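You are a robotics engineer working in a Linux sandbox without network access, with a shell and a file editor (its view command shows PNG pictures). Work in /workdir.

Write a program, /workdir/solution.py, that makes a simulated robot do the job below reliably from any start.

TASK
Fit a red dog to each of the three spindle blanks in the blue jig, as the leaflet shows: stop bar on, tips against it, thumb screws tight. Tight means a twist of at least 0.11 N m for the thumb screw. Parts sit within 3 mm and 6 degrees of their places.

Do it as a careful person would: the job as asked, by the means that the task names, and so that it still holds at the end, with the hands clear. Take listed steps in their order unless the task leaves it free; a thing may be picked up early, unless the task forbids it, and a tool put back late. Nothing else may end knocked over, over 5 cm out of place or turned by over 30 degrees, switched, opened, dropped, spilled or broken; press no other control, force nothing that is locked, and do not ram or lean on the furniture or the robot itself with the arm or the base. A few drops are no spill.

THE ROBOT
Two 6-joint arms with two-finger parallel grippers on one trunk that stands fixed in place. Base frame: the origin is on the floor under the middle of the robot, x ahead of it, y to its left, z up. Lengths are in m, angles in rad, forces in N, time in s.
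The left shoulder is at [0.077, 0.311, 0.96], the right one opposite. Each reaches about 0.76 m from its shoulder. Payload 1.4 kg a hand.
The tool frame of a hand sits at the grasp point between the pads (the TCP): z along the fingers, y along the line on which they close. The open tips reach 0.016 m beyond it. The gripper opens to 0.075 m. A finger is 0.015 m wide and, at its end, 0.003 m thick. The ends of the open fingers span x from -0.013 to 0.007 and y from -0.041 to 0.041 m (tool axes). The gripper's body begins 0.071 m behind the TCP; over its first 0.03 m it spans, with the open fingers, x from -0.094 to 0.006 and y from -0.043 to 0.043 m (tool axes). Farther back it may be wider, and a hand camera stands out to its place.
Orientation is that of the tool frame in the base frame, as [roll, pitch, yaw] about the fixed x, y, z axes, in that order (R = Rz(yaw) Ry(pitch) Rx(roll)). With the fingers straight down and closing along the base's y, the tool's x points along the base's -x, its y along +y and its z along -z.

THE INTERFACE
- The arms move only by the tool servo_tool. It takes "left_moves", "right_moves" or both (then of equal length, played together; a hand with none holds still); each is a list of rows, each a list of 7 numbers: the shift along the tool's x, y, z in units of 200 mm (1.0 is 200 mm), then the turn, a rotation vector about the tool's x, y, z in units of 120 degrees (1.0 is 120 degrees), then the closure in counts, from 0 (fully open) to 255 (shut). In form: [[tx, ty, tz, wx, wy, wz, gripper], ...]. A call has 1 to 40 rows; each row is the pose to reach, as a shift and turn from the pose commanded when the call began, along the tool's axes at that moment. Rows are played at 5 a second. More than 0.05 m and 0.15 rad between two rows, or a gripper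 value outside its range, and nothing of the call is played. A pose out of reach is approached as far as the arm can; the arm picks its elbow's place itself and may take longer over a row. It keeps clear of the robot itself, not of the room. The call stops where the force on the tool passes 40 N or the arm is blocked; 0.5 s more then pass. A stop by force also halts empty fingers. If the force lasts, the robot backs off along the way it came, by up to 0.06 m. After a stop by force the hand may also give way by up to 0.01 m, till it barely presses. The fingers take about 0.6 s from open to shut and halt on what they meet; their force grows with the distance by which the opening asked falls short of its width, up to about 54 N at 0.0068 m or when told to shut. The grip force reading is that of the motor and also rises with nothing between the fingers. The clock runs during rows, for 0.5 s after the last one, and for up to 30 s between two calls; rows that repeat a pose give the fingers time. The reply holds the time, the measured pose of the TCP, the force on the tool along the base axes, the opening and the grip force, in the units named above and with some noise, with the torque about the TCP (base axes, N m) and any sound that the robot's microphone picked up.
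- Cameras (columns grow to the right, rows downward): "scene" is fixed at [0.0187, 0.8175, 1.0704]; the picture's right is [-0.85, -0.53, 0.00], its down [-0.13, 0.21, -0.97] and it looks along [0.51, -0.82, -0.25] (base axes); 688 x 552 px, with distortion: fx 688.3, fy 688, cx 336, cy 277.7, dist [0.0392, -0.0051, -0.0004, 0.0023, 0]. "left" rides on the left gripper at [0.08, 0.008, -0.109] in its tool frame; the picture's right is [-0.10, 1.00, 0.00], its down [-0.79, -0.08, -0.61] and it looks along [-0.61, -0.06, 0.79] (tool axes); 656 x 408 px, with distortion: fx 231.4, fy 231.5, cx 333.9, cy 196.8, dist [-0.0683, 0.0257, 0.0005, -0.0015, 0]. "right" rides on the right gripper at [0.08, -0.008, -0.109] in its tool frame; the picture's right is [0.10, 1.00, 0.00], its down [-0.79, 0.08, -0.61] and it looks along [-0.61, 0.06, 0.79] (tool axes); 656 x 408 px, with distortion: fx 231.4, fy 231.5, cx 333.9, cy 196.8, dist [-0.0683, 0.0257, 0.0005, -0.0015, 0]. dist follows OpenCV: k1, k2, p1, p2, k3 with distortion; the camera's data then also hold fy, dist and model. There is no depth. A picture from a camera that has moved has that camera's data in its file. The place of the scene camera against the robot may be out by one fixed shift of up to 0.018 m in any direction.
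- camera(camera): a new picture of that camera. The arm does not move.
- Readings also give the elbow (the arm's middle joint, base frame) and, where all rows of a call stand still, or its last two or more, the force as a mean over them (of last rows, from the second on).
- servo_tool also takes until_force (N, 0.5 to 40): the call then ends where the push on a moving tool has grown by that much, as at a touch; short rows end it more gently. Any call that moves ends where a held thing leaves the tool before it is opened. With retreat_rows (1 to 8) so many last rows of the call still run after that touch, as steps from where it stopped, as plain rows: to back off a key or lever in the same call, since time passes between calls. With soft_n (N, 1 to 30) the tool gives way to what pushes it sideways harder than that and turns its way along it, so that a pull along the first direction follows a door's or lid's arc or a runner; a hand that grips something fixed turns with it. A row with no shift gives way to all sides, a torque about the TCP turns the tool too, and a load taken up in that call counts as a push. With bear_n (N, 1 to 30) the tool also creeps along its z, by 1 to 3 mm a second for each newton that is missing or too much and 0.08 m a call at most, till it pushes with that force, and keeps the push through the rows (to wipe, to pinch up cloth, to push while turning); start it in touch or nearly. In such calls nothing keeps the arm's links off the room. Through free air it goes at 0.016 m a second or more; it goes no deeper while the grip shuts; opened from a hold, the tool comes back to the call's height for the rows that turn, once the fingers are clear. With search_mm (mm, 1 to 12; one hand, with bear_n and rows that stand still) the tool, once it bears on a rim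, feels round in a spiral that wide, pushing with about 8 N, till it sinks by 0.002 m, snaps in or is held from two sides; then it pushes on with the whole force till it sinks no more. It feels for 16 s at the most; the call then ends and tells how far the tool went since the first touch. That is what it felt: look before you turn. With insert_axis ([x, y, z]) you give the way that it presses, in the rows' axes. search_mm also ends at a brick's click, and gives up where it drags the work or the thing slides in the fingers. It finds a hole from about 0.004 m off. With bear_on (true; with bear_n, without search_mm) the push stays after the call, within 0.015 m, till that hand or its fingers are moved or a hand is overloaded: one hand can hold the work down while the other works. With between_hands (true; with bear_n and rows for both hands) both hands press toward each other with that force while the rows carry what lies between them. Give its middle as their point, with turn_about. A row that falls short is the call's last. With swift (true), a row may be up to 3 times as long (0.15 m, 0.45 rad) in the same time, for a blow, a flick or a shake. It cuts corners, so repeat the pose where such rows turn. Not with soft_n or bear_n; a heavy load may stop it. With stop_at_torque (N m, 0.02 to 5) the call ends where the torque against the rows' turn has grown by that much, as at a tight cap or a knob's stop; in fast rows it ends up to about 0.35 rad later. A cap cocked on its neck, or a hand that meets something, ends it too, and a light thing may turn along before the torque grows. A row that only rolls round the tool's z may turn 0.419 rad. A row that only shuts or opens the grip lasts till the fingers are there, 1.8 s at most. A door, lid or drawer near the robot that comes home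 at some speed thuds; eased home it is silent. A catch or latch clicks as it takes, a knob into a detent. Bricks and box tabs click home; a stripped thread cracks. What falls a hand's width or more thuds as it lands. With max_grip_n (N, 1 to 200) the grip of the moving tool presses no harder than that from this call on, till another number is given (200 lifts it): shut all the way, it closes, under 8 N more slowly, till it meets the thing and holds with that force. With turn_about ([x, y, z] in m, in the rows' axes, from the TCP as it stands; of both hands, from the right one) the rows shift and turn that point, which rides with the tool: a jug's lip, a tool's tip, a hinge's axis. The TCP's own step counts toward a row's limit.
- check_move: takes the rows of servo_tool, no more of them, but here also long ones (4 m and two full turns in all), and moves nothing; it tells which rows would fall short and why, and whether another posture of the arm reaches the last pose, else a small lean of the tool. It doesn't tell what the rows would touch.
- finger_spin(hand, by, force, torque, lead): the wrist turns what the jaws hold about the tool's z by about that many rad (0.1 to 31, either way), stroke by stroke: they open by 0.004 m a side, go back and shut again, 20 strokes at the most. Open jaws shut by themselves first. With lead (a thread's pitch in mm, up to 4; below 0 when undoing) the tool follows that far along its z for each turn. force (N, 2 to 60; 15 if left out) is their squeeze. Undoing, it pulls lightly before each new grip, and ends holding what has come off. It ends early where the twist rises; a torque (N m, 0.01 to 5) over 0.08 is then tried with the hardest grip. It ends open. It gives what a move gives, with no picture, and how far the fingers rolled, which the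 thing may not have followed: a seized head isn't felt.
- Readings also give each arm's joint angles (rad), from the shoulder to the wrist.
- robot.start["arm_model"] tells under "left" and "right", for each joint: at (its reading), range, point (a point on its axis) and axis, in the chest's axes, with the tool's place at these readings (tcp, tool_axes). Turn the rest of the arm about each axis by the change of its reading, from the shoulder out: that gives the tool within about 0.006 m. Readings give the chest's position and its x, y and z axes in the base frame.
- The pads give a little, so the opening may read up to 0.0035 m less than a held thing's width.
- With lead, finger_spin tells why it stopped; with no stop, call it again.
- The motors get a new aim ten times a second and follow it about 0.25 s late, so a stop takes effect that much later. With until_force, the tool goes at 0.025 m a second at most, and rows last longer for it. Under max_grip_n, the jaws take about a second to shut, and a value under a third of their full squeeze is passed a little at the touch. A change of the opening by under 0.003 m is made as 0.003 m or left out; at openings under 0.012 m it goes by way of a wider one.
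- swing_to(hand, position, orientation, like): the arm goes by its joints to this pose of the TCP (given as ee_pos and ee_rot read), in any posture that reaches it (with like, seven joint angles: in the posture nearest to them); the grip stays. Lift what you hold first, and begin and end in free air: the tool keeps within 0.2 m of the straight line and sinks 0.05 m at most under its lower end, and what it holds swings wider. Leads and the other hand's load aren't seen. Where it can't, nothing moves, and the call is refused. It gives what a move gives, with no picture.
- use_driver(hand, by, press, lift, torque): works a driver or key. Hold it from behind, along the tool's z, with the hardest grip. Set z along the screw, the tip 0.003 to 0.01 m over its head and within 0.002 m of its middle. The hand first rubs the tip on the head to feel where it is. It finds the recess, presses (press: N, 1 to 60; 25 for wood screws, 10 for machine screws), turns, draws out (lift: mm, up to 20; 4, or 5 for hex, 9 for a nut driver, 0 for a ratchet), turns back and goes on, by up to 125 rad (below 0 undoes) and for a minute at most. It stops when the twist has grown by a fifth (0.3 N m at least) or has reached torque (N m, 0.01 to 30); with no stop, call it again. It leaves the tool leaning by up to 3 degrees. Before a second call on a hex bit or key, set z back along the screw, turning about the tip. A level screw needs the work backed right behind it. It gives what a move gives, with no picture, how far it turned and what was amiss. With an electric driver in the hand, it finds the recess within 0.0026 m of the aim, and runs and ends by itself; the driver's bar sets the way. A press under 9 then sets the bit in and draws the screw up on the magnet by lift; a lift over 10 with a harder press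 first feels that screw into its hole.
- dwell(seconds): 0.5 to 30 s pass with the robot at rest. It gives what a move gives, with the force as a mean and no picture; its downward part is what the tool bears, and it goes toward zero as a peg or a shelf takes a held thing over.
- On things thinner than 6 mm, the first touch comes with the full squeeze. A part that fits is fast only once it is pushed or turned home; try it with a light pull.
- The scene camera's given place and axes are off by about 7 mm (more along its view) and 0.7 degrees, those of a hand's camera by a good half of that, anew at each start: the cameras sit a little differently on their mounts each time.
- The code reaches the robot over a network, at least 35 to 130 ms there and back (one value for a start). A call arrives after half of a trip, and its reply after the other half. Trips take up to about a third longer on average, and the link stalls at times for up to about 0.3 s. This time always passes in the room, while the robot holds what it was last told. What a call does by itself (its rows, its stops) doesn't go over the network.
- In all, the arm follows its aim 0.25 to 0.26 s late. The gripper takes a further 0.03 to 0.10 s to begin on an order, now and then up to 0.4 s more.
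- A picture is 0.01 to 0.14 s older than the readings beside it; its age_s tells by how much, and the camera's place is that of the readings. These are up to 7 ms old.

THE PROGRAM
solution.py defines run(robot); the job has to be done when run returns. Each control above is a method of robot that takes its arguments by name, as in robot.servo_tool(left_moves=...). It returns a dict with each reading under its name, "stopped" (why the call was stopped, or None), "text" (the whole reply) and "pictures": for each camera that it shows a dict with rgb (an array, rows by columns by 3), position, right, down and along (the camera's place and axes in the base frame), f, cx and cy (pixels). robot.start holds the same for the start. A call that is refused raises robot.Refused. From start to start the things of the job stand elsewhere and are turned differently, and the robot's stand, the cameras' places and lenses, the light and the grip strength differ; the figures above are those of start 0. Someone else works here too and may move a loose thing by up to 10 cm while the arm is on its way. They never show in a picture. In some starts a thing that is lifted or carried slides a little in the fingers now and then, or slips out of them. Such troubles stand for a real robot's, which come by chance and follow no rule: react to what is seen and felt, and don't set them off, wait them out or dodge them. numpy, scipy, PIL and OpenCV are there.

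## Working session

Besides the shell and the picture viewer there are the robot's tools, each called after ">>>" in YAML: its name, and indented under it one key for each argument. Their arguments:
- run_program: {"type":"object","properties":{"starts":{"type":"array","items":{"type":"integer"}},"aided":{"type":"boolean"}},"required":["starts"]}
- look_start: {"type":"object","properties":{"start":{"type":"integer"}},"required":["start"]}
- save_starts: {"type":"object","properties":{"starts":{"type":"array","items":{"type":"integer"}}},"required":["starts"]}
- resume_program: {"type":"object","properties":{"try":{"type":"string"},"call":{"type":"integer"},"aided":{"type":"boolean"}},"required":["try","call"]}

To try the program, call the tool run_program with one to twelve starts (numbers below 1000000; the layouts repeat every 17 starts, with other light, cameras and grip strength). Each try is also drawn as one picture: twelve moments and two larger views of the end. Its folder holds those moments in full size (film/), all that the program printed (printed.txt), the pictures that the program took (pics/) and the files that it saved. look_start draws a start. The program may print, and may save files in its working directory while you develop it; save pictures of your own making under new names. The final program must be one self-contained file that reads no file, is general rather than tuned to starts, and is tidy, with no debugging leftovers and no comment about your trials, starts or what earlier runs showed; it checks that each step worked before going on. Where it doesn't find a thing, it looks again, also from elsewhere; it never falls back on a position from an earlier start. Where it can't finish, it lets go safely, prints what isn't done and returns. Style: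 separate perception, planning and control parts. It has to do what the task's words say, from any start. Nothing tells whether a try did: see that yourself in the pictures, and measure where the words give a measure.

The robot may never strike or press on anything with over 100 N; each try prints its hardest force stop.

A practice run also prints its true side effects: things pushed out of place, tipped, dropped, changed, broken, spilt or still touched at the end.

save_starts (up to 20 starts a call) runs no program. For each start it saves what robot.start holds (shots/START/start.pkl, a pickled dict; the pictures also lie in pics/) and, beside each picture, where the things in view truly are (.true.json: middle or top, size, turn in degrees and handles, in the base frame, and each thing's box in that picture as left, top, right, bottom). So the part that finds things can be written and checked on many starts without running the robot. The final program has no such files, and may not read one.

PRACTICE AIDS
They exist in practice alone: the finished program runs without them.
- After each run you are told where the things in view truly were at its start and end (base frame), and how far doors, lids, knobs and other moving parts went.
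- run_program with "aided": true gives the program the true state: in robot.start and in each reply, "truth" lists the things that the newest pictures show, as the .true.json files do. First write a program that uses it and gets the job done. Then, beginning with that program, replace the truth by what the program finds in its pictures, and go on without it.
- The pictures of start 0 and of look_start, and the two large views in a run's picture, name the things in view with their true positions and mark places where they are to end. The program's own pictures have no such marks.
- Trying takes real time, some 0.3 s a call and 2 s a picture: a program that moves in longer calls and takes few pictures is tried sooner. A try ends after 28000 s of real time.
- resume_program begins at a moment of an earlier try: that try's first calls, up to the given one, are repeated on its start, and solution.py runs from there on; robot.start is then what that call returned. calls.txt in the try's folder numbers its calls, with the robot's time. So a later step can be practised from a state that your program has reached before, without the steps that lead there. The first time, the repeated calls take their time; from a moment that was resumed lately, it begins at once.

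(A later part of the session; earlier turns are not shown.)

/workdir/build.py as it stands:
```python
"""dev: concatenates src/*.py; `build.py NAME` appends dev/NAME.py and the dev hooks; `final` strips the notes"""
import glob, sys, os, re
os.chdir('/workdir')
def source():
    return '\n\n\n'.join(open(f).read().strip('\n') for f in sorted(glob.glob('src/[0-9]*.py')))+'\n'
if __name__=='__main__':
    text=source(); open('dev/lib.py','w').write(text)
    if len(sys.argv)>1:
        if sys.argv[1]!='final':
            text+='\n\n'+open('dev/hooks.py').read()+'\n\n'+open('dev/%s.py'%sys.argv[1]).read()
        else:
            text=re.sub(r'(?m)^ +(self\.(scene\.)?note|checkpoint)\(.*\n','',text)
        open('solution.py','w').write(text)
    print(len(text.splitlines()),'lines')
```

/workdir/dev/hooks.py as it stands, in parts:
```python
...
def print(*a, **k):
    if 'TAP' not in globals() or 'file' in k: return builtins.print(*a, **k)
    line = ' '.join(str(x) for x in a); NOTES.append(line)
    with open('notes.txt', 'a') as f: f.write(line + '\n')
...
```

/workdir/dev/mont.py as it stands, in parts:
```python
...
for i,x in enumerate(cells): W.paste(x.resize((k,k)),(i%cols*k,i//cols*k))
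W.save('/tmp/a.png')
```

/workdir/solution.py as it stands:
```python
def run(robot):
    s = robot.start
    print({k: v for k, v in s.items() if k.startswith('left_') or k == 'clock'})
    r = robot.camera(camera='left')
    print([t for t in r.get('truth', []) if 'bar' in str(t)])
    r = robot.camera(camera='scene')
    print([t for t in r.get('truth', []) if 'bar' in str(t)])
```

>>> resume_program:
  try: "036_start41"
  call: 78
  aided: true

```text
start 41: the program ran to its end; ended at 198 s after 2 calls; force stops 0; side effects: none; picture: runs/039_start41/film.png
truly, at the start (base frame, m): stop bar middle [0.705, 0.263, 0.751], turned 178.0 degrees; carrier dog middle [0.515, 0.311, 0.784], turned -81.0 degrees; spindle blank middle [0.528, -0.232, 0.77], turned 145.0 degrees; carrier dog middle [0.525, 0.252, 0.784], turned -81.0 degrees; spindle blank middle [0.575, -0.249, 0.77], turned 71.0 degrees; carrier dog middle [0.534, 0.192, 0.784], turned -81.0 degrees; spindle blank middle [0.623, -0.265, 0.77], turned -3.0 degrees; thumb screw middle [0.388, 0.303, 0.757], turned -177.0 degrees; thumb screw middle [0.481, 0.289, 0.758], turned 80.0 degrees; thumb screw middle [0.434, 0.118, 0.751], turned -116.0 degrees; dog board middle [0.525, 0.252, 0.763], turned -81.0 degrees; blank board middle [0.575, -0.249, 0.755], turned -109.0 degrees
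truly, at the end (base frame, m): stop bar middle [0.754, 0.323, 0.751], turned 175.0 degrees; carrier dog middle [0.515, 0.311, 0.784], turned -81.0 degrees; spindle blank middle [0.528, -0.232, 0.77], turned 145.0 degrees; carrier dog middle [0.525, 0.252, 0.784], turned -81.0 degrees; spindle blank middle [0.575, -0.249, 0.77], turned 71.0 degrees; carrier dog middle [0.534, 0.192, 0.784], turned -81.0 degrees; spindle blank middle [0.623, -0.265, 0.77], turned -3.0 degrees; thumb screw middle [0.388, 0.303, 0.757], turned -177.0 degrees; thumb screw middle [0.481, 0.289, 0.758], turned 80.0 degrees; thumb screw middle [0.434, 0.118, 0.751], turned -116.0 degrees; dog board middle [0.525, 0.252, 0.763], turned -81.0 degrees; dog fitting leaflet middle [0.858, -0.102, 0.873], turned -91.0 degrees
{'clock': 198.0, 'left_ee_pos': [0.7455, 0.3219, 0.7732], 'left_ee_rot': [-2.567, 0.784, -2.129], 'left_force': [1.1, -0.3, 0.1], 'left_moment': [0.01, 0.05, -0.06], 'left_finger_gap': 0.0466, 'left_grip_force': 0.0, 'left_joint angles': [-0.023, 1.312, 0.0, 0.819, 0.093, 1.77, 0.649], 'left_elbow': [0.335, 0.3062, 1.027]}
[{'name': 'stop bar', 'centre': [0.754, 0.323, 0.751], 'size': [0.016, 0.14, 0.022], 'yaw': 175.0, 'tilt': 0, 'foot_top_z': [0.74, 0.762]}]
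[{'name': 'stop bar', 'centre': [0.754, 0.323, 0.751], 'size': [0.016, 0.14, 0.022], 'yaw': 175.0, 'tilt': 0, 'foot_top_z': [0.74, 0.762]}]
```

```bash
cd /workdir && python3 build.py final; for s in 34 37 40; do echo == $s; grep -v "servo_tool$\|camera$" runs/036_start$s/calls.txt | tr '\n' ';' | cut -c1-1500; echo; ls runs/036_start$s/film | tr '\n' ' '; echo; done; cat runs/036_start34/pics/086_*.json | head -50; cat dev/off.py | head -80
```

```text
2972 lines
== 34
2 2.8 s swing_to;34 69.0 s swing_to;691 1321.9 s swing_to;694 1329.8 s swing_to;913 1795.9 s swing_to;914 1796.7 s swing_to;916 1801.1 s swing_to;

00_0s.png 01_62s.png 02_101s.png 03_204s.png 04_348s.png 05_498s.png 06_769s.png 07_1003s.png 08_1237s.png 09_1526s.png 10_1783s.png 11_2173s.png 
== 37
2 2.8 s swing_to;34 68.7 s swing_to;351 659.6 s swing_to;352 660.4 s swing_to;353 661.2 s swing_to;737 1405.4 s swing_to;739 1409.7 s swing_to;752 1426.3 s swing_to;753 1427.1 s swing_to;755 1431.4 s swing_to;

00_0s.png 01_60s.png 02_118s.png 03_204s.png 04_340s.png 05_518s.png 06_811s.png 07_1071s.png 08_1323s.png 09_1552s.png 10_1910s.png 11_2281s.png 
== 40
2 3.3 s swing_to;34 71.9 s swing_to;179 333.2 s swing_to;180 334.0 s swing_to;181 334.8 s swing_to;217 394.2 s swing_to;221 402.5 s swing_to;435 777.0 s swing_to;436 777.8 s swing_to;445 808.2 s swing_to;446 809.0 s swing_to;462 855.6 s swing_to;463 856.3 s swing_to;472 888.5 s swing_to;473 889.3 s swing_to;484 924.9 s swing_to;485 925.7 s swing_to;

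00_0s.png 01_60s.png 02_109s.png 03_211s.png 04_326s.png 05_504s.png 06_777s.png 07_960s.png 08_1187s.png 09_1463s.png 10_1804s.png 11_2220s.png 
{"position": [0.5045, 0.2609, 0.8969], "right": [-0.155, 0.9867, 0.0493], "down": [0.4529, 0.0266, 0.8912], "along": [0.878, 0.1604, -0.4509], "f": 231.4, "cx": 333.9, "cy": 196.8, "fy": 231.5, "dist": [-0.0683, 0.0257, 0.0005, -0.0015, 0], "model": "radial", "age_s": 0.025}def load_raw(n):
    raw,mounts=pickle.load(open('/workdir/data/%s.pkl'%n,'rb'))
    S=[]
    for r in raw:
        s=Shot(r,r['side'],r['joints'],r['gap'],[Thing(*b) for b in r['by']]); s.truth=r['truth']; S.append(s)
    return S,{k:Calibration(k,m) for k,m in mounts.items()}
def truth_of(S):
    th={}
    for s in S:
        for t in s.truth or []: th[(t['name'],tuple(np.round(t['centre'],2)))]=t
    return list(th.values())
NAMES={'bar':'stop bar','dog':'carrier dog','blank':'spindle blank','screw':'thumb screw','dog board':'dog board','blank board':'blank board','leaflet':'dog fitting leaflet'}
def gauge(scene,T):
    A=[];B=[]
    for k in ('dog board','blank board'):
        m=scene.one(k); t=[t for t in T if t['name']==k]
        if m and t: A.append(m.pose[:2,3]); B.append(t[0]['centre'][:2])
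    A=np.array(A);B=np.array(B)
    if len(A)<2: return turn(Z,-heading(scene.one('jig').pose[:3,0]))
    a=heading(B[1]-B[0])-heading(A[1]-A[0]); G=turn(Z,a); G[:2,3]=B.mean(0)-G[:2,:2]@A.mean(0); return G
def compare(scene,T,only=None,tol=None):
    G=gauge(scene,T); out=[]
    for t in scene.things:
        if t.kind=='jig' or (only and t.kind not in only): continue
        c=[x for x in T if x['name']==NAMES[t.kind]]
        if not c: out.append('%s ?'%t.kind); continue
        m=carry(G,t.middle); x=min(c,key=lambda x:norm(m-x['centre'])); P=G@t.pose
        e=(m-x['centre'])*1000; tilt=np.degrees(angle_between(P[:3,2],Z))
        if t.kind=='bar': tilt=min(tilt,180-tilt)
        yaw=(np.degrees(heading(P[:3,0]))-x['yaw']+90*(t.kind=='leaflet')*-1+180)%360-180
        if t.kind=='bar': yaw=(yaw+90)%180-90
        if t.kind in('screw','blank'): yaw=0
        if tol is None or norm(e)>tol or abs(tilt-x['tilt'])>tol*2 or abs(yaw)>tol*2: out.append('%s %s yaw %.1f tilt %.0f/%d'%(t.kind,e.round(1),yaw,tilt,x['tilt']))
    return out
def plot(series, size=(520, 340), title=''):
    """series: list of (x, y, colour, line)"""
    from PIL import Image, ImageDraw
    im = Image.new('RGB', size, 'white'); d = ImageDraw.Draw(im)
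    xs = np.concatenate([np.asarray(s[0], float) for s in series]); ys = np.concatenate([np.asarray(s[1], float) for s in series])
    x0, x1, y0, y1 = xs.min(), xs.max() + 1e-9, ys.min(), ys.max() + 1e-9
    P = lambda x, y: (40 + (x - x0) / (x1 - x0) * (size[0] - 50), size[1] - 20 - (y - y0) / (y1 - y0) * (size[1] - 35))
    def ticks(a, b):
        st = 10 ** np.floor(np.log10((b - a) / 4)); st *= [k for k in (1, 2, 5, 10) if (b - a) / (st * k) < 10][0]
        return np.arange(np.ceil(a / st) * st, b, st)
    for t in ticks(x0, x1): d.line([P(t, y0), P(t, y1)], fill='#888' if abs(t) < 1e-9 else '#ddd'); d.text((P(t, y0)[0] - 5, size[1] - 15), '%g' % round(t, 6), fill='black')
    for t in ticks(y0, y1): d.line([P(x0, t), P(x1, t)], fill='#888' if abs(t) < 1e-9 else '#ddd'); d.text((2, P(x0, t)[1] - 5), '%g' % round(t, 6), fill='black')
    for x, y, c, line in series:
        pts = [P(a, b) for a, b in zip(x, y)]
        if line: d.line(pts, fill=c)
        for a, b in pts: d.ellipse([a - 2, b - 2, a + 2, b + 2], fill=c)
    d.text((50, 2), title, fill='black'); return im
```

View /workdir/runs/036_start34/film.png

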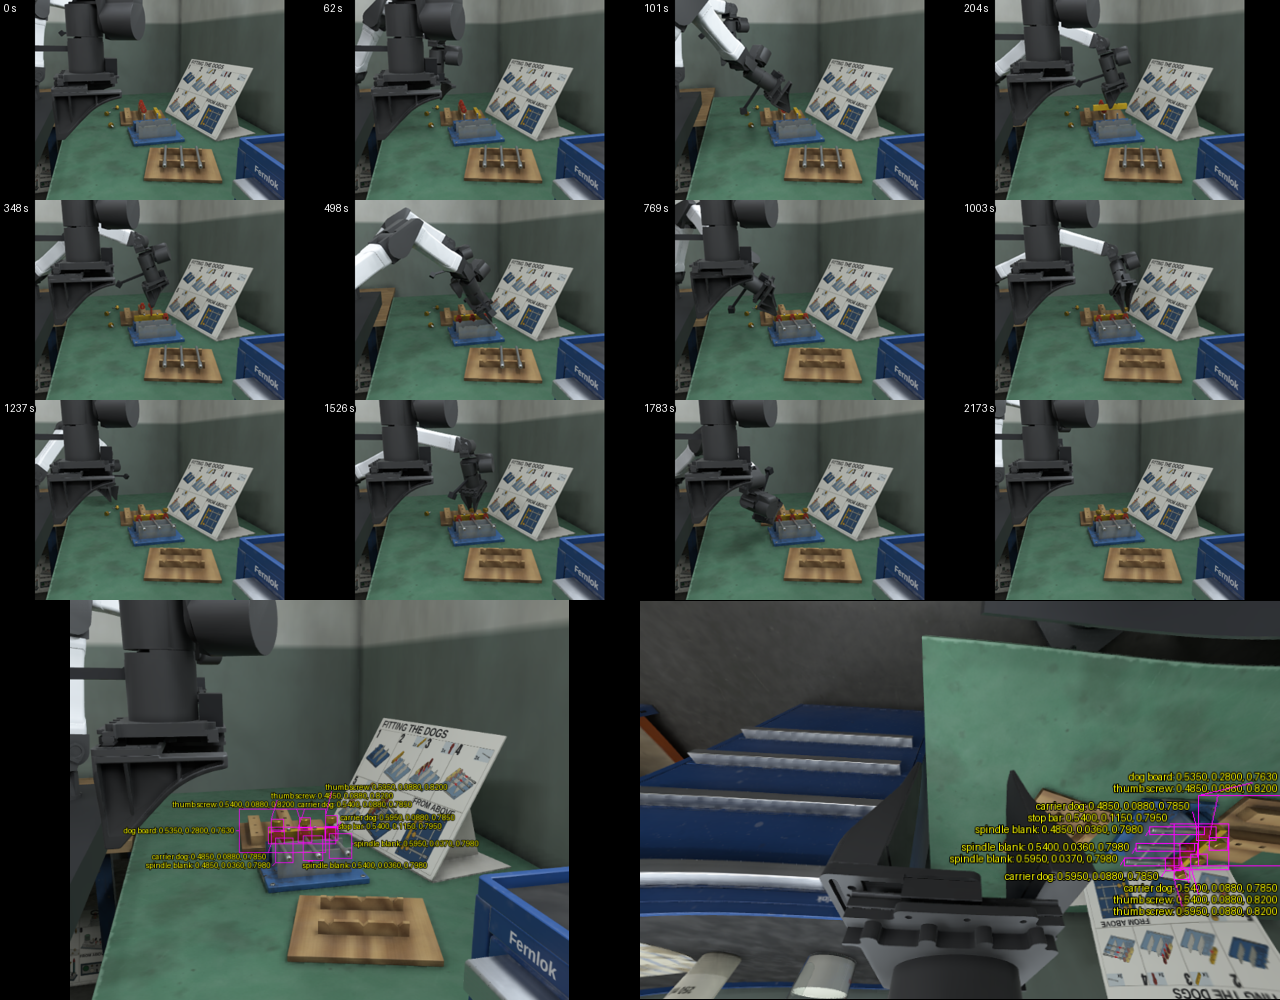

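```bash
cd /workdir && sed -n 885,918p runs/036_start34/calls.txt | tr '\n' ';'; echo; sed -n 715,757p runs/036_start37/calls.txt | tr '\n' ';'; echo; cat > dev/near.py <<'E'
"""near.py RUN CALL [before] [after]: montage of the pictures around a call"""
import sys,glob,os,cv2,numpy as np
run,call=sys.argv[1],int(sys.argv[2]); b=int(sys.argv[3]) if len(sys.argv)>3 else 4; a=int(sys.argv[4]) if len(sys.argv)>4 else 2
cams=[int(l.split()[0]) for l in open('runs/%s/calls.txt'%run) if l.split()[-1]=='camera']
fs=sorted((f for f in glob.glob('runs/%s/pics/*.png'%run) if not os.path.basename(f).startswith('000')),key=lambda f:int(os.path.basename(f).split('_')[0]))
k=sum(c<=call for c in cams); ims=[]
for c,f in list(zip(cams,fs))[max(k-b,0):k+a]:
    i=(255*(cv2.imread(f)/255.)**.75).astype('uint8'); cv2.putText(i,'call %d %s'%(c,os.path.basename(f)),(5,20),0,0.6,(0,255,255),2); ims.append(i)
if len(ims)%2: ims.append(0*ims[0])
cv2.imwrite('/tmp/a.png',np.vstack([np.hstack(ims[i:i+2]) for i in range(0,len(ims),2)])); print(len(cams),len(fs))
E
python3 dev/near.py 036_start34 912 4 2; cp /tmp/a.png /tmp/b.png; python3 dev/near.py 036_start37 751 4 2
```

```text
885 1749.0 s servo_tool;886 1749.1 s camera;887 1750.8 s servo_tool;888 1755.5 s servo_tool;889 1756.3 s servo_tool;890 1756.4 s camera;891 1760.9 s servo_tool;892 1761.7 s servo_tool;893 1761.8 s camera;894 1767.0 s servo_tool;895 1769.0 s servo_tool;896 1769.1 s camera;897 1770.6 s servo_tool;898 1770.7 s camera;899 1772.0 s servo_tool;900 1773.0 s servo_tool;901 1774.6 s servo_tool;902 1776.6 s servo_tool;903 1776.7 s camera;904 1783.4 s servo_tool;905 1784.6 s servo_tool;906 1788.5 s servo_tool;907 1789.3 s servo_tool;908 1791.5 s servo_tool;909 1791.6 s camera;910 1791.7 s camera;911 1794.1 s servo_tool;912 1795.1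 s servo_tool;913 1795.9 s swing_to;914 1796.7 s swing_to;915 1800.3 s servo_tool;916 1801.1 s swing_to;917 1803.1 s servo_tool;918 1803.2 s camera;
715 1378.3 s camera;716 1381.1 s servo_tool;717 1383.3 s servo_tool;718 1383.4 s camera;719 1383.5 s camera;720 1385.0 s servo_tool;721 1387.6 s servo_tool;722 1387.7 s camera;723 1387.9 s camera;724 1390.5 s servo_tool;725 1392.7 s servo_tool;726 1392.8 s camera;727 1392.9 s camera;728 1394.8 s servo_tool;729 1397.7 s servo_tool;730 1397.8 s camera;731 1397.9 s camera;732 1400.6 s servo_tool;733 1402.9 s servo_tool;734 1403.0 s camera;735 1403.1 s camera;736 1404.6 s servo_tool;737 1405.4 s swing_to;738 1408.9 s servo_tool;739 1409.7 s swing_to;740 1411.7 s servo_tool;741 1411.8 s camera;742 1412.0 s camera;743 1413.4 s servo_tool;744 1414.6 s servo_tool;745 1418.4 s servo_tool;746 1419.3 s servo_tool;747 1421.5 s servo_tool;748 1421.6 s camera;749 1421.7 s camera;750 1424.5 s servo_tool;751 1425.5 s servo_tool;752 1426.3 s swing_to;753 1427.1 s swing_to;754 1430.6 s servo_tool;755 1431.4 s swing_to;756 1433.5 s servo_tool;757 1433.6 s camera;
232 232
262 262
```

View /tmp/b.png

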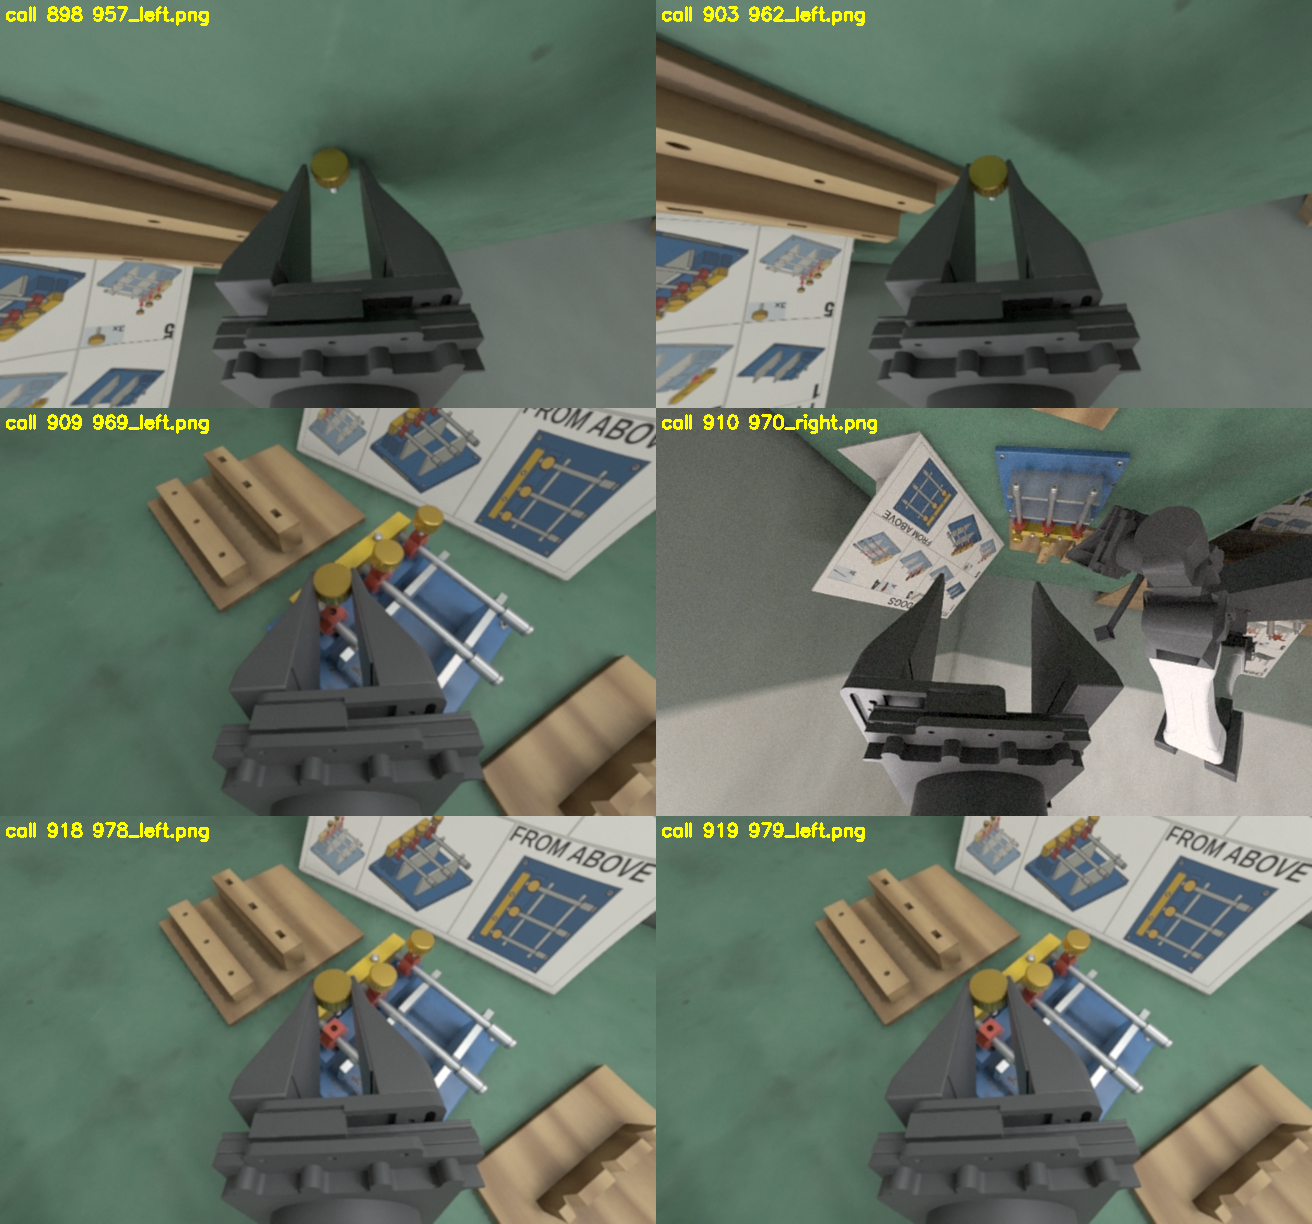

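View /tmp/a.png

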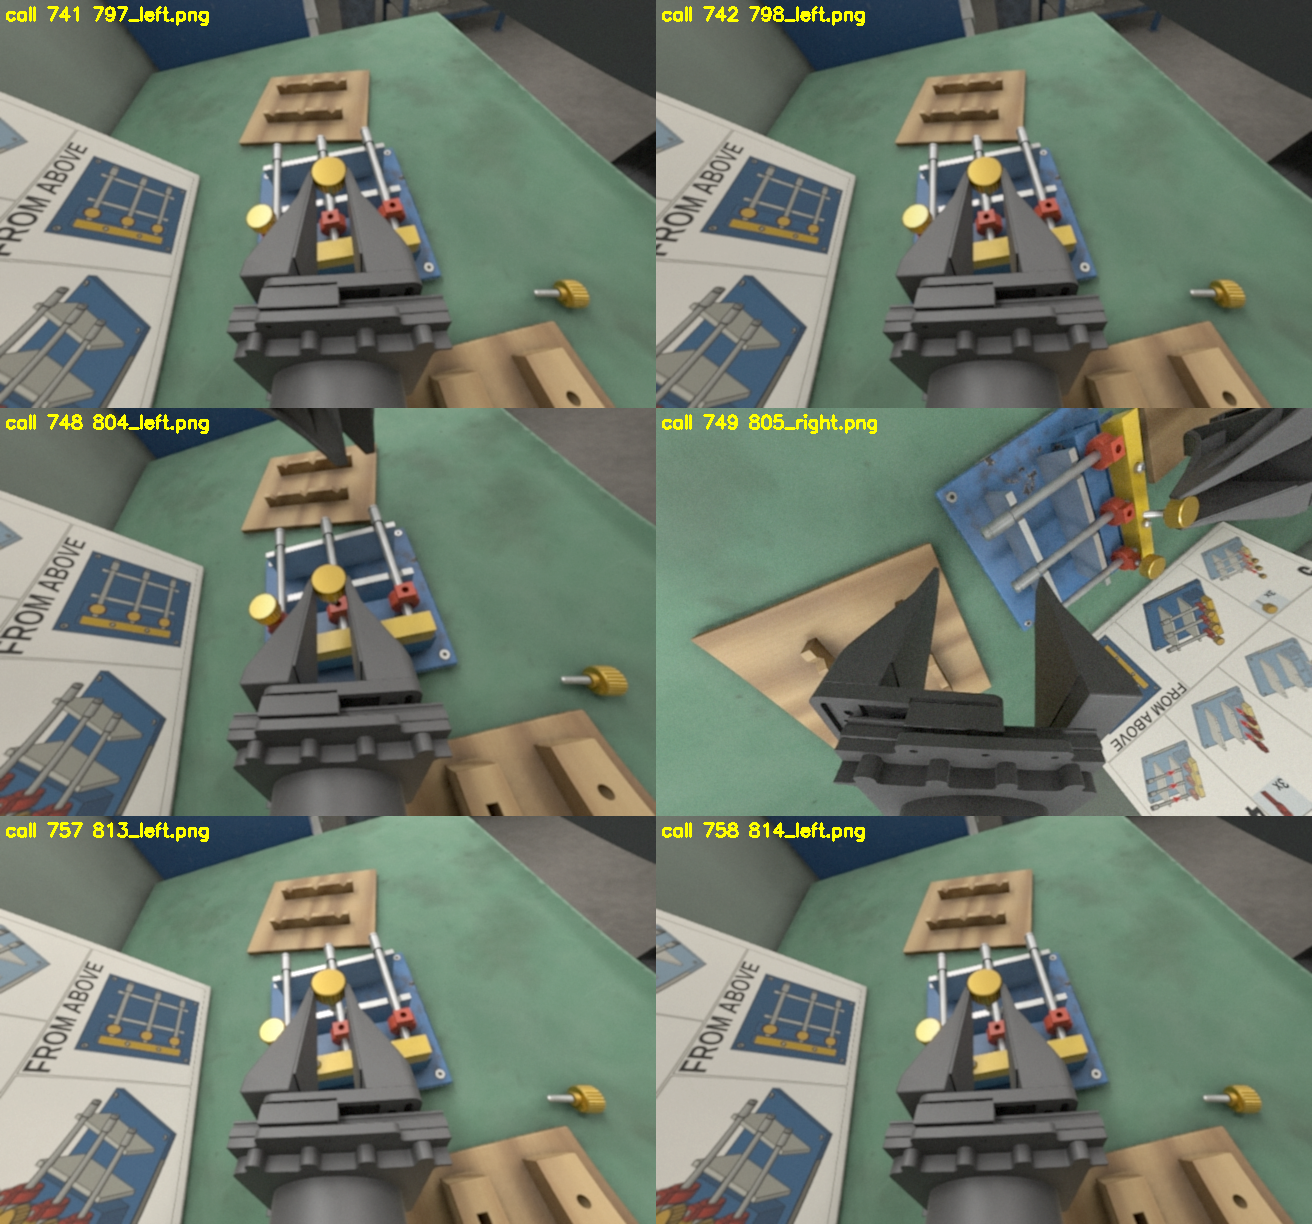

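```bash
cd /workdir && cat > solution.py <<'E'
def run(robot):
    s = robot.start
    print(s.get('text', '')[:900])
    r = robot.camera(camera='left')
    print([t for t in r.get('truth', []) if 'screw' in str(t['name']) or 'dog' == t['name'][-3:]])
    print(r['text'][:600])
E
```

```text
(no output)
```

>>> resume_program:
  try: "036_start37"
  call: 750
  aided: true

```text
start 37: the program ran to its end; ended at 1425 s after 1 calls; force stops 0; side effects: carrier screw is still touched; picture: runs/040_start37/film.png
truly, at the start (base frame, m): stop bar middle [0.566, 0.269, 0.761], turned 13.0 degrees; carrier dog middle [0.462, 0.309, 0.784], turned -87.0 degrees; spindle blank middle [0.507, -0.229, 0.77], turned 150.0 degrees; carrier dog middle [0.465, 0.249, 0.784], turned -87.0 degrees; spindle blank middle [0.555, -0.241, 0.77], turned 76.0 degrees; carrier dog middle [0.469, 0.189, 0.784], turned -87.0 degrees; spindle blank middle [0.604, -0.253, 0.77], turned 2.0 degrees; thumb screw middle [0.356, 0.444, 0.751], turned 87.0 degrees; thumb screw middle [0.42, 0.276, 0.758], turned 97.0 degrees; thumb screw middle [0.353, 0.123, 0.751], turned -100.0 degrees; dog board middle [0.465, 0.249, 0.763], turned -87.0 degrees; blank board middle [0.555, -0.241, 0.755], turned -104.0 degrees
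truly, at the end (base frame, m): stop bar middle [0.54, 0.065, 0.795], turned 90.0 degrees; carrier dog middle [0.595, 0.038, 0.785], turned -93.0 degrees; spindle blank middle [0.595, -0.015, 0.798], turned 0.0 degrees; carrier dog middle [0.54, 0.038, 0.785], turned -90.0 degrees; spindle blank middle [0.54, -0.014, 0.798], turned 0.0 degrees; carrier dog middle [0.485, 0.038, 0.785], turned -90.0 degrees; spindle blank middle [0.485, -0.013, 0.798], turned -180.0 degrees; thumb screw middle [0.539, 0.04, 0.832], turned -134.0 degrees; thumb screw middle [0.595, 0.038, 0.82], turned 125.0 degrees; thumb screw middle [0.353, 0.123, 0.751], turned -100.0 degrees; blank board middle [0.555, -0.241, 0.755], turned -104.0 degrees; dog board middle [0.465, 0.249, 0.763], turned -87.0 degrees; dog fitting leaflet middle [0.829, 0.097, 0.873], turned -88.0 degrees
clock: 1424.5
left_ee_pos: [0.5393, 0.0557, 0.8488]
left_ee_rot: [-2.908, -1.208, -1.878]
left_force: [-2.3, -0.7, 1.4]
left_moment: [-0.02, 0.05, 0.01]
left_finger_gap: 0.0204
left_grip_force: 56.5
left_joint angles: [0.148, 1.166, 0.0, 1.171, 0.564, 0.365, 1.738]
left_elbow: [0.3201, 0.2611, 1.0639]
right_ee_pos: [0.4909, -0.108, 0.8584]
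right_ee_rot: [2.735, -0.181, 2.667]
right_force: [-1.2, -0.4, 0.6]
right_moment: [-0.01, 0.04, 0.0]
right_finger_gap: 0.06
right_grip_force: 0.1
right_joint angles: [0.215, 0.857, 0.0, 1.189, 0.96, 1.148, 0.757]
right_elbow: [0.274, -0.2531, 1.1329]
left joints allow a turn about the tool's z of: [3.84, -0.175]
chest position: [0.0, -0.0001, 0.96]
chest axes: [[1.0, 0.0, 0.0], [0.0, 1.0, 0.0], [0.0, 0.0, 1.0]]
[{'name': 'carrier dog', 'centre': [0.595, 0.038, 0.785], 'size': [0.012, 0.025, 0.061], 'yaw': -93.0, 'tilt': 0, 'foot_top_z': [0.754, 0.815]}, {'name': 'carrier dog', 'centre': [0.54, 0.038, 0.785], 'size': [0.012, 0.025, 0.061], 'yaw': -90.0, 'tilt': 0, 'foot_top_z': [0.754, 0.815]}, {'name': 'carrier dog', 'centre': [0.485, 0.038, 0.785], 'size': [0.012, 0.025, 0.061], 'yaw': -90.0, 'tilt': 0, 'foot_top_z': [0.754, 0.815]}, {'name': 'thumb screw', 'centre': [0.539, 0.04, 0.832], 'size': [0.022, 0.022, 0.035], 'yaw': -134.0, 'tilt': 8, 'foot_top_z': [0.813, 0.851]}, {'name': 'thumb screw', 'centre': [0.595, 0.038, 0.82], 'size': [0.022, 0.022, 0.035], 'yaw': 125.0, 'tilt': 0, 'foot_top_z': [0.802, 0.837]}, {'name': 'thumb screw', 'centre': [0.353, 0.123, 0.751], 'size': [0.022, 0.022, 0.035], 'yaw': -100.0, 'tilt': 90, 'foot_top_z': [0.739, 0.763]}]
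taken
```

>>> resume_program:
  try: "036_start37"
  call: 751
  aided: true

```text
start 37: the program ran to its end; ended at 1426 s after 1 calls; force stops 1, the hardest at 40 N; side effects: carrier screw is still touched; picture: runs/041_start37/film.png
truly, at the start (base frame, m): stop bar middle [0.566, 0.269, 0.761], turned 13.0 degrees; carrier dog middle [0.462, 0.309, 0.784], turned -87.0 degrees; spindle blank middle [0.507, -0.229, 0.77], turned 150.0 degrees; carrier dog middle [0.465, 0.249, 0.784], turned -87.0 degrees; spindle blank middle [0.555, -0.241, 0.77], turned 76.0 degrees; carrier dog middle [0.469, 0.189, 0.784], turned -87.0 degrees; spindle blank middle [0.604, -0.253, 0.77], turned 2.0 degrees; thumb screw middle [0.356, 0.444, 0.751], turned 87.0 degrees; thumb screw middle [0.42, 0.276, 0.758], turned 97.0 degrees; thumb screw middle [0.353, 0.123, 0.751], turned -100.0 degrees; dog board middle [0.465, 0.249, 0.763], turned -87.0 degrees; blank board middle [0.555, -0.241, 0.755], turned -104.0 degrees
truly, at the end (base frame, m): stop bar middle [0.54, 0.065, 0.795], turned 90.0 degrees; carrier dog middle [0.595, 0.038, 0.785], turned -93.0 degrees; spindle blank middle [0.595, -0.015, 0.798], turned 0.0 degrees; carrier dog middle [0.54, 0.038, 0.785], turned -90.0 degrees; spindle blank middle [0.54, -0.014, 0.798], turned 0.0 degrees; carrier dog middle [0.485, 0.038, 0.785], turned -90.0 degrees; spindle blank middle [0.485, -0.013, 0.798], turned -180.0 degrees; thumb screw middle [0.539, 0.037, 0.828], turned -123.0 degrees; thumb screw middle [0.595, 0.038, 0.82], turned 125.0 degrees; thumb screw middle [0.353, 0.123, 0.751], turned -100.0 degrees; blank board middle [0.555, -0.241, 0.755], turned -104.0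 degrees; dog board middle [0.465, 0.249, 0.763], turned -87.0 degrees; dog fitting leaflet middle [0.829, 0.097, 0.873], turned -88.0 degrees
clock: 1425.5
left_ee_pos: [0.5407, 0.0564, 0.845]
left_ee_rot: [-2.911, -1.196, -1.867]
left_force: [0.2, -0.4, 0.0]
left_moment: [-0.05, 0.06, 0.01]
left_finger_gap: 0.0202
left_grip_force: 56.5
left_joint angles: [0.147, 1.169, 0.0, 1.173, 0.552, 0.377, 1.745]
left_elbow: [0.3201, 0.2611, 1.0629]
right_ee_pos: [0.4911, -0.1084, 0.8587]
right_ee_rot: [2.735, -0.181, 2.665]
right_force: [0.5, -0.1, 0.5]
right_moment: [0.01, 0.04, -0.01]
right_finger_gap: 0.06
right_grip_force: 0.1
right_joint angles: [0.215, 0.857, 0.0, 1.189, 0.96, 1.148, 0.756]
right_elbow: [0.274, -0.2531, 1.1329]
left joints allow a turn about the tool's z of: [3.84, -0.175]
chest position: [0.0, -0.0001, 0.96]
chest axes: [[1.0, 0.0, 0.0], [0.0, 1.0, 0.0], [0.0, 0.0, 1.0]]
stops so far: 1, the hardest at 40 N
stopped in row 3 (left hand): the force on the tool passed its limit at 40 N (the readings are from after t
[{'name': 'carrier dog', 'centre': [0.595, 0.038, 0.785], 'size': [0.012, 0.025, 0.061], 'yaw': -93.0, 'tilt': 0, 'foot_top_z': [0.754, 0.815]}, {'name': 'carrier dog', 'centre': [0.54, 0.038, 0.785], 'size': [0.012, 0.025, 0.061], 'yaw': -90.0, 'tilt': 2, 'foot_top_z': [0.754, 0.816]}, {'name': 'carrier dog', 'centre': [0.485, 0.038, 0.785], 'size': [0.012, 0.025, 0.061], 'yaw': -90.0, 'tilt': 0, 'foot_top_z': [0.754, 0.815]}, {'name': 'thumb screw', 'centre': [0.539, 0.037, 0.828], 'size': [0.022, 0.022, 0.035], 'yaw': -123.0, 'tilt': 7, 'foot_top_z': [0.808, 0.847]}, {'name': 'thumb screw', 'centre': [0.595, 0.038, 0.82], 'size': [0.022, 0.022, 0.035], 'yaw': 125.0, 'tilt': 0, 'foot_top_z': [0.802, 0.837]}, {'name': 'thumb screw', 'centre': [0.353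, 0.123, 0.751], 'size': [0.022, 0.022, 0.035], 'yaw': -100.0, 'tilt': 90, 'foot_top_z': [0.739, 0.763]}]
taken
```

```bash
cd /workdir && python3 build.py final && cmp solution.py backup/solution_tidy036.py && echo same && sed -n 430,500p runs/036_start40/calls.txt | tr '\n' ';' && python3 dev/near.py 036_start40 445 6 0
```

```text
2972 lines
same
430 751.4 s servo_tool;431 751.4 s camera;432 757.7 s servo_tool;433 758.5 s servo_tool;434 758.5 s camera;435 777.0 s swing_to;436 777.8 s swing_to;437 782.2 s servo_tool;438 783.3 s servo_tool;439 788.0 s servo_tool;440 788.8 s servo_tool;441 788.8 s camera;442 794.0 s servo_tool;443 794.7 s servo_tool;444 794.8 s camera;445 808.2 s swing_to;446 809.0 s swing_to;447 813.4 s servo_tool;448 814.6 s servo_tool;449 818.0 s servo_tool;450 818.8 s servo_tool;451 818.8 s camera;452 822.3 s servo_tool;453 823.0 s servo_tool;454 823.2 s camera;455 824.7 s servo_tool;456 828.5 s servo_tool;457 829.3 s servo_tool;458 829.4 s camera;459 835.8 s servo_tool;460 836.5 s servo_tool;461 836.6 s camera;462 855.6 s swing_to;463 856.3 s swing_to;464 860.6 s servo_tool;465 861.7 s servo_tool;466 866.5 s servo_tool;467 867.2 s servo_tool;468 867.3 s camera;469 872.5 s servo_tool;470 873.2 s servo_tool;471 873.4 s camera;472 888.5 s swing_to;473 889.3 s swing_to;474 891.3 s servo_tool;475 893.2 s servo_tool;476 897.6 s servo_tool;477 898.8 s servo_tool;478 904.8 s servo_tool;479 905.6 s servo_tool;480 905.6 s camera;481 909.6 s servo_tool;482 910.4 s servo_tool;483 910.4 s camera;484 924.9 s swing_to;485 925.7 s swing_to;486 929.7 s servo_tool;487 930.8 s servo_tool;488 934.6 s servo_tool;489 935.4 s servo_tool;490 935.4 s camera;491 939.9 s servo_tool;492 940.7 s servo_tool;493 940.7 s camera;494 952.2 s servo_tool;495 956.1 s servo_tool;496 956.8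 s servo_tool;497 956.9 s camera;498 960.1 s servo_tool;499 960.8 s servo_tool;500 960.9 s camera;244 244
```

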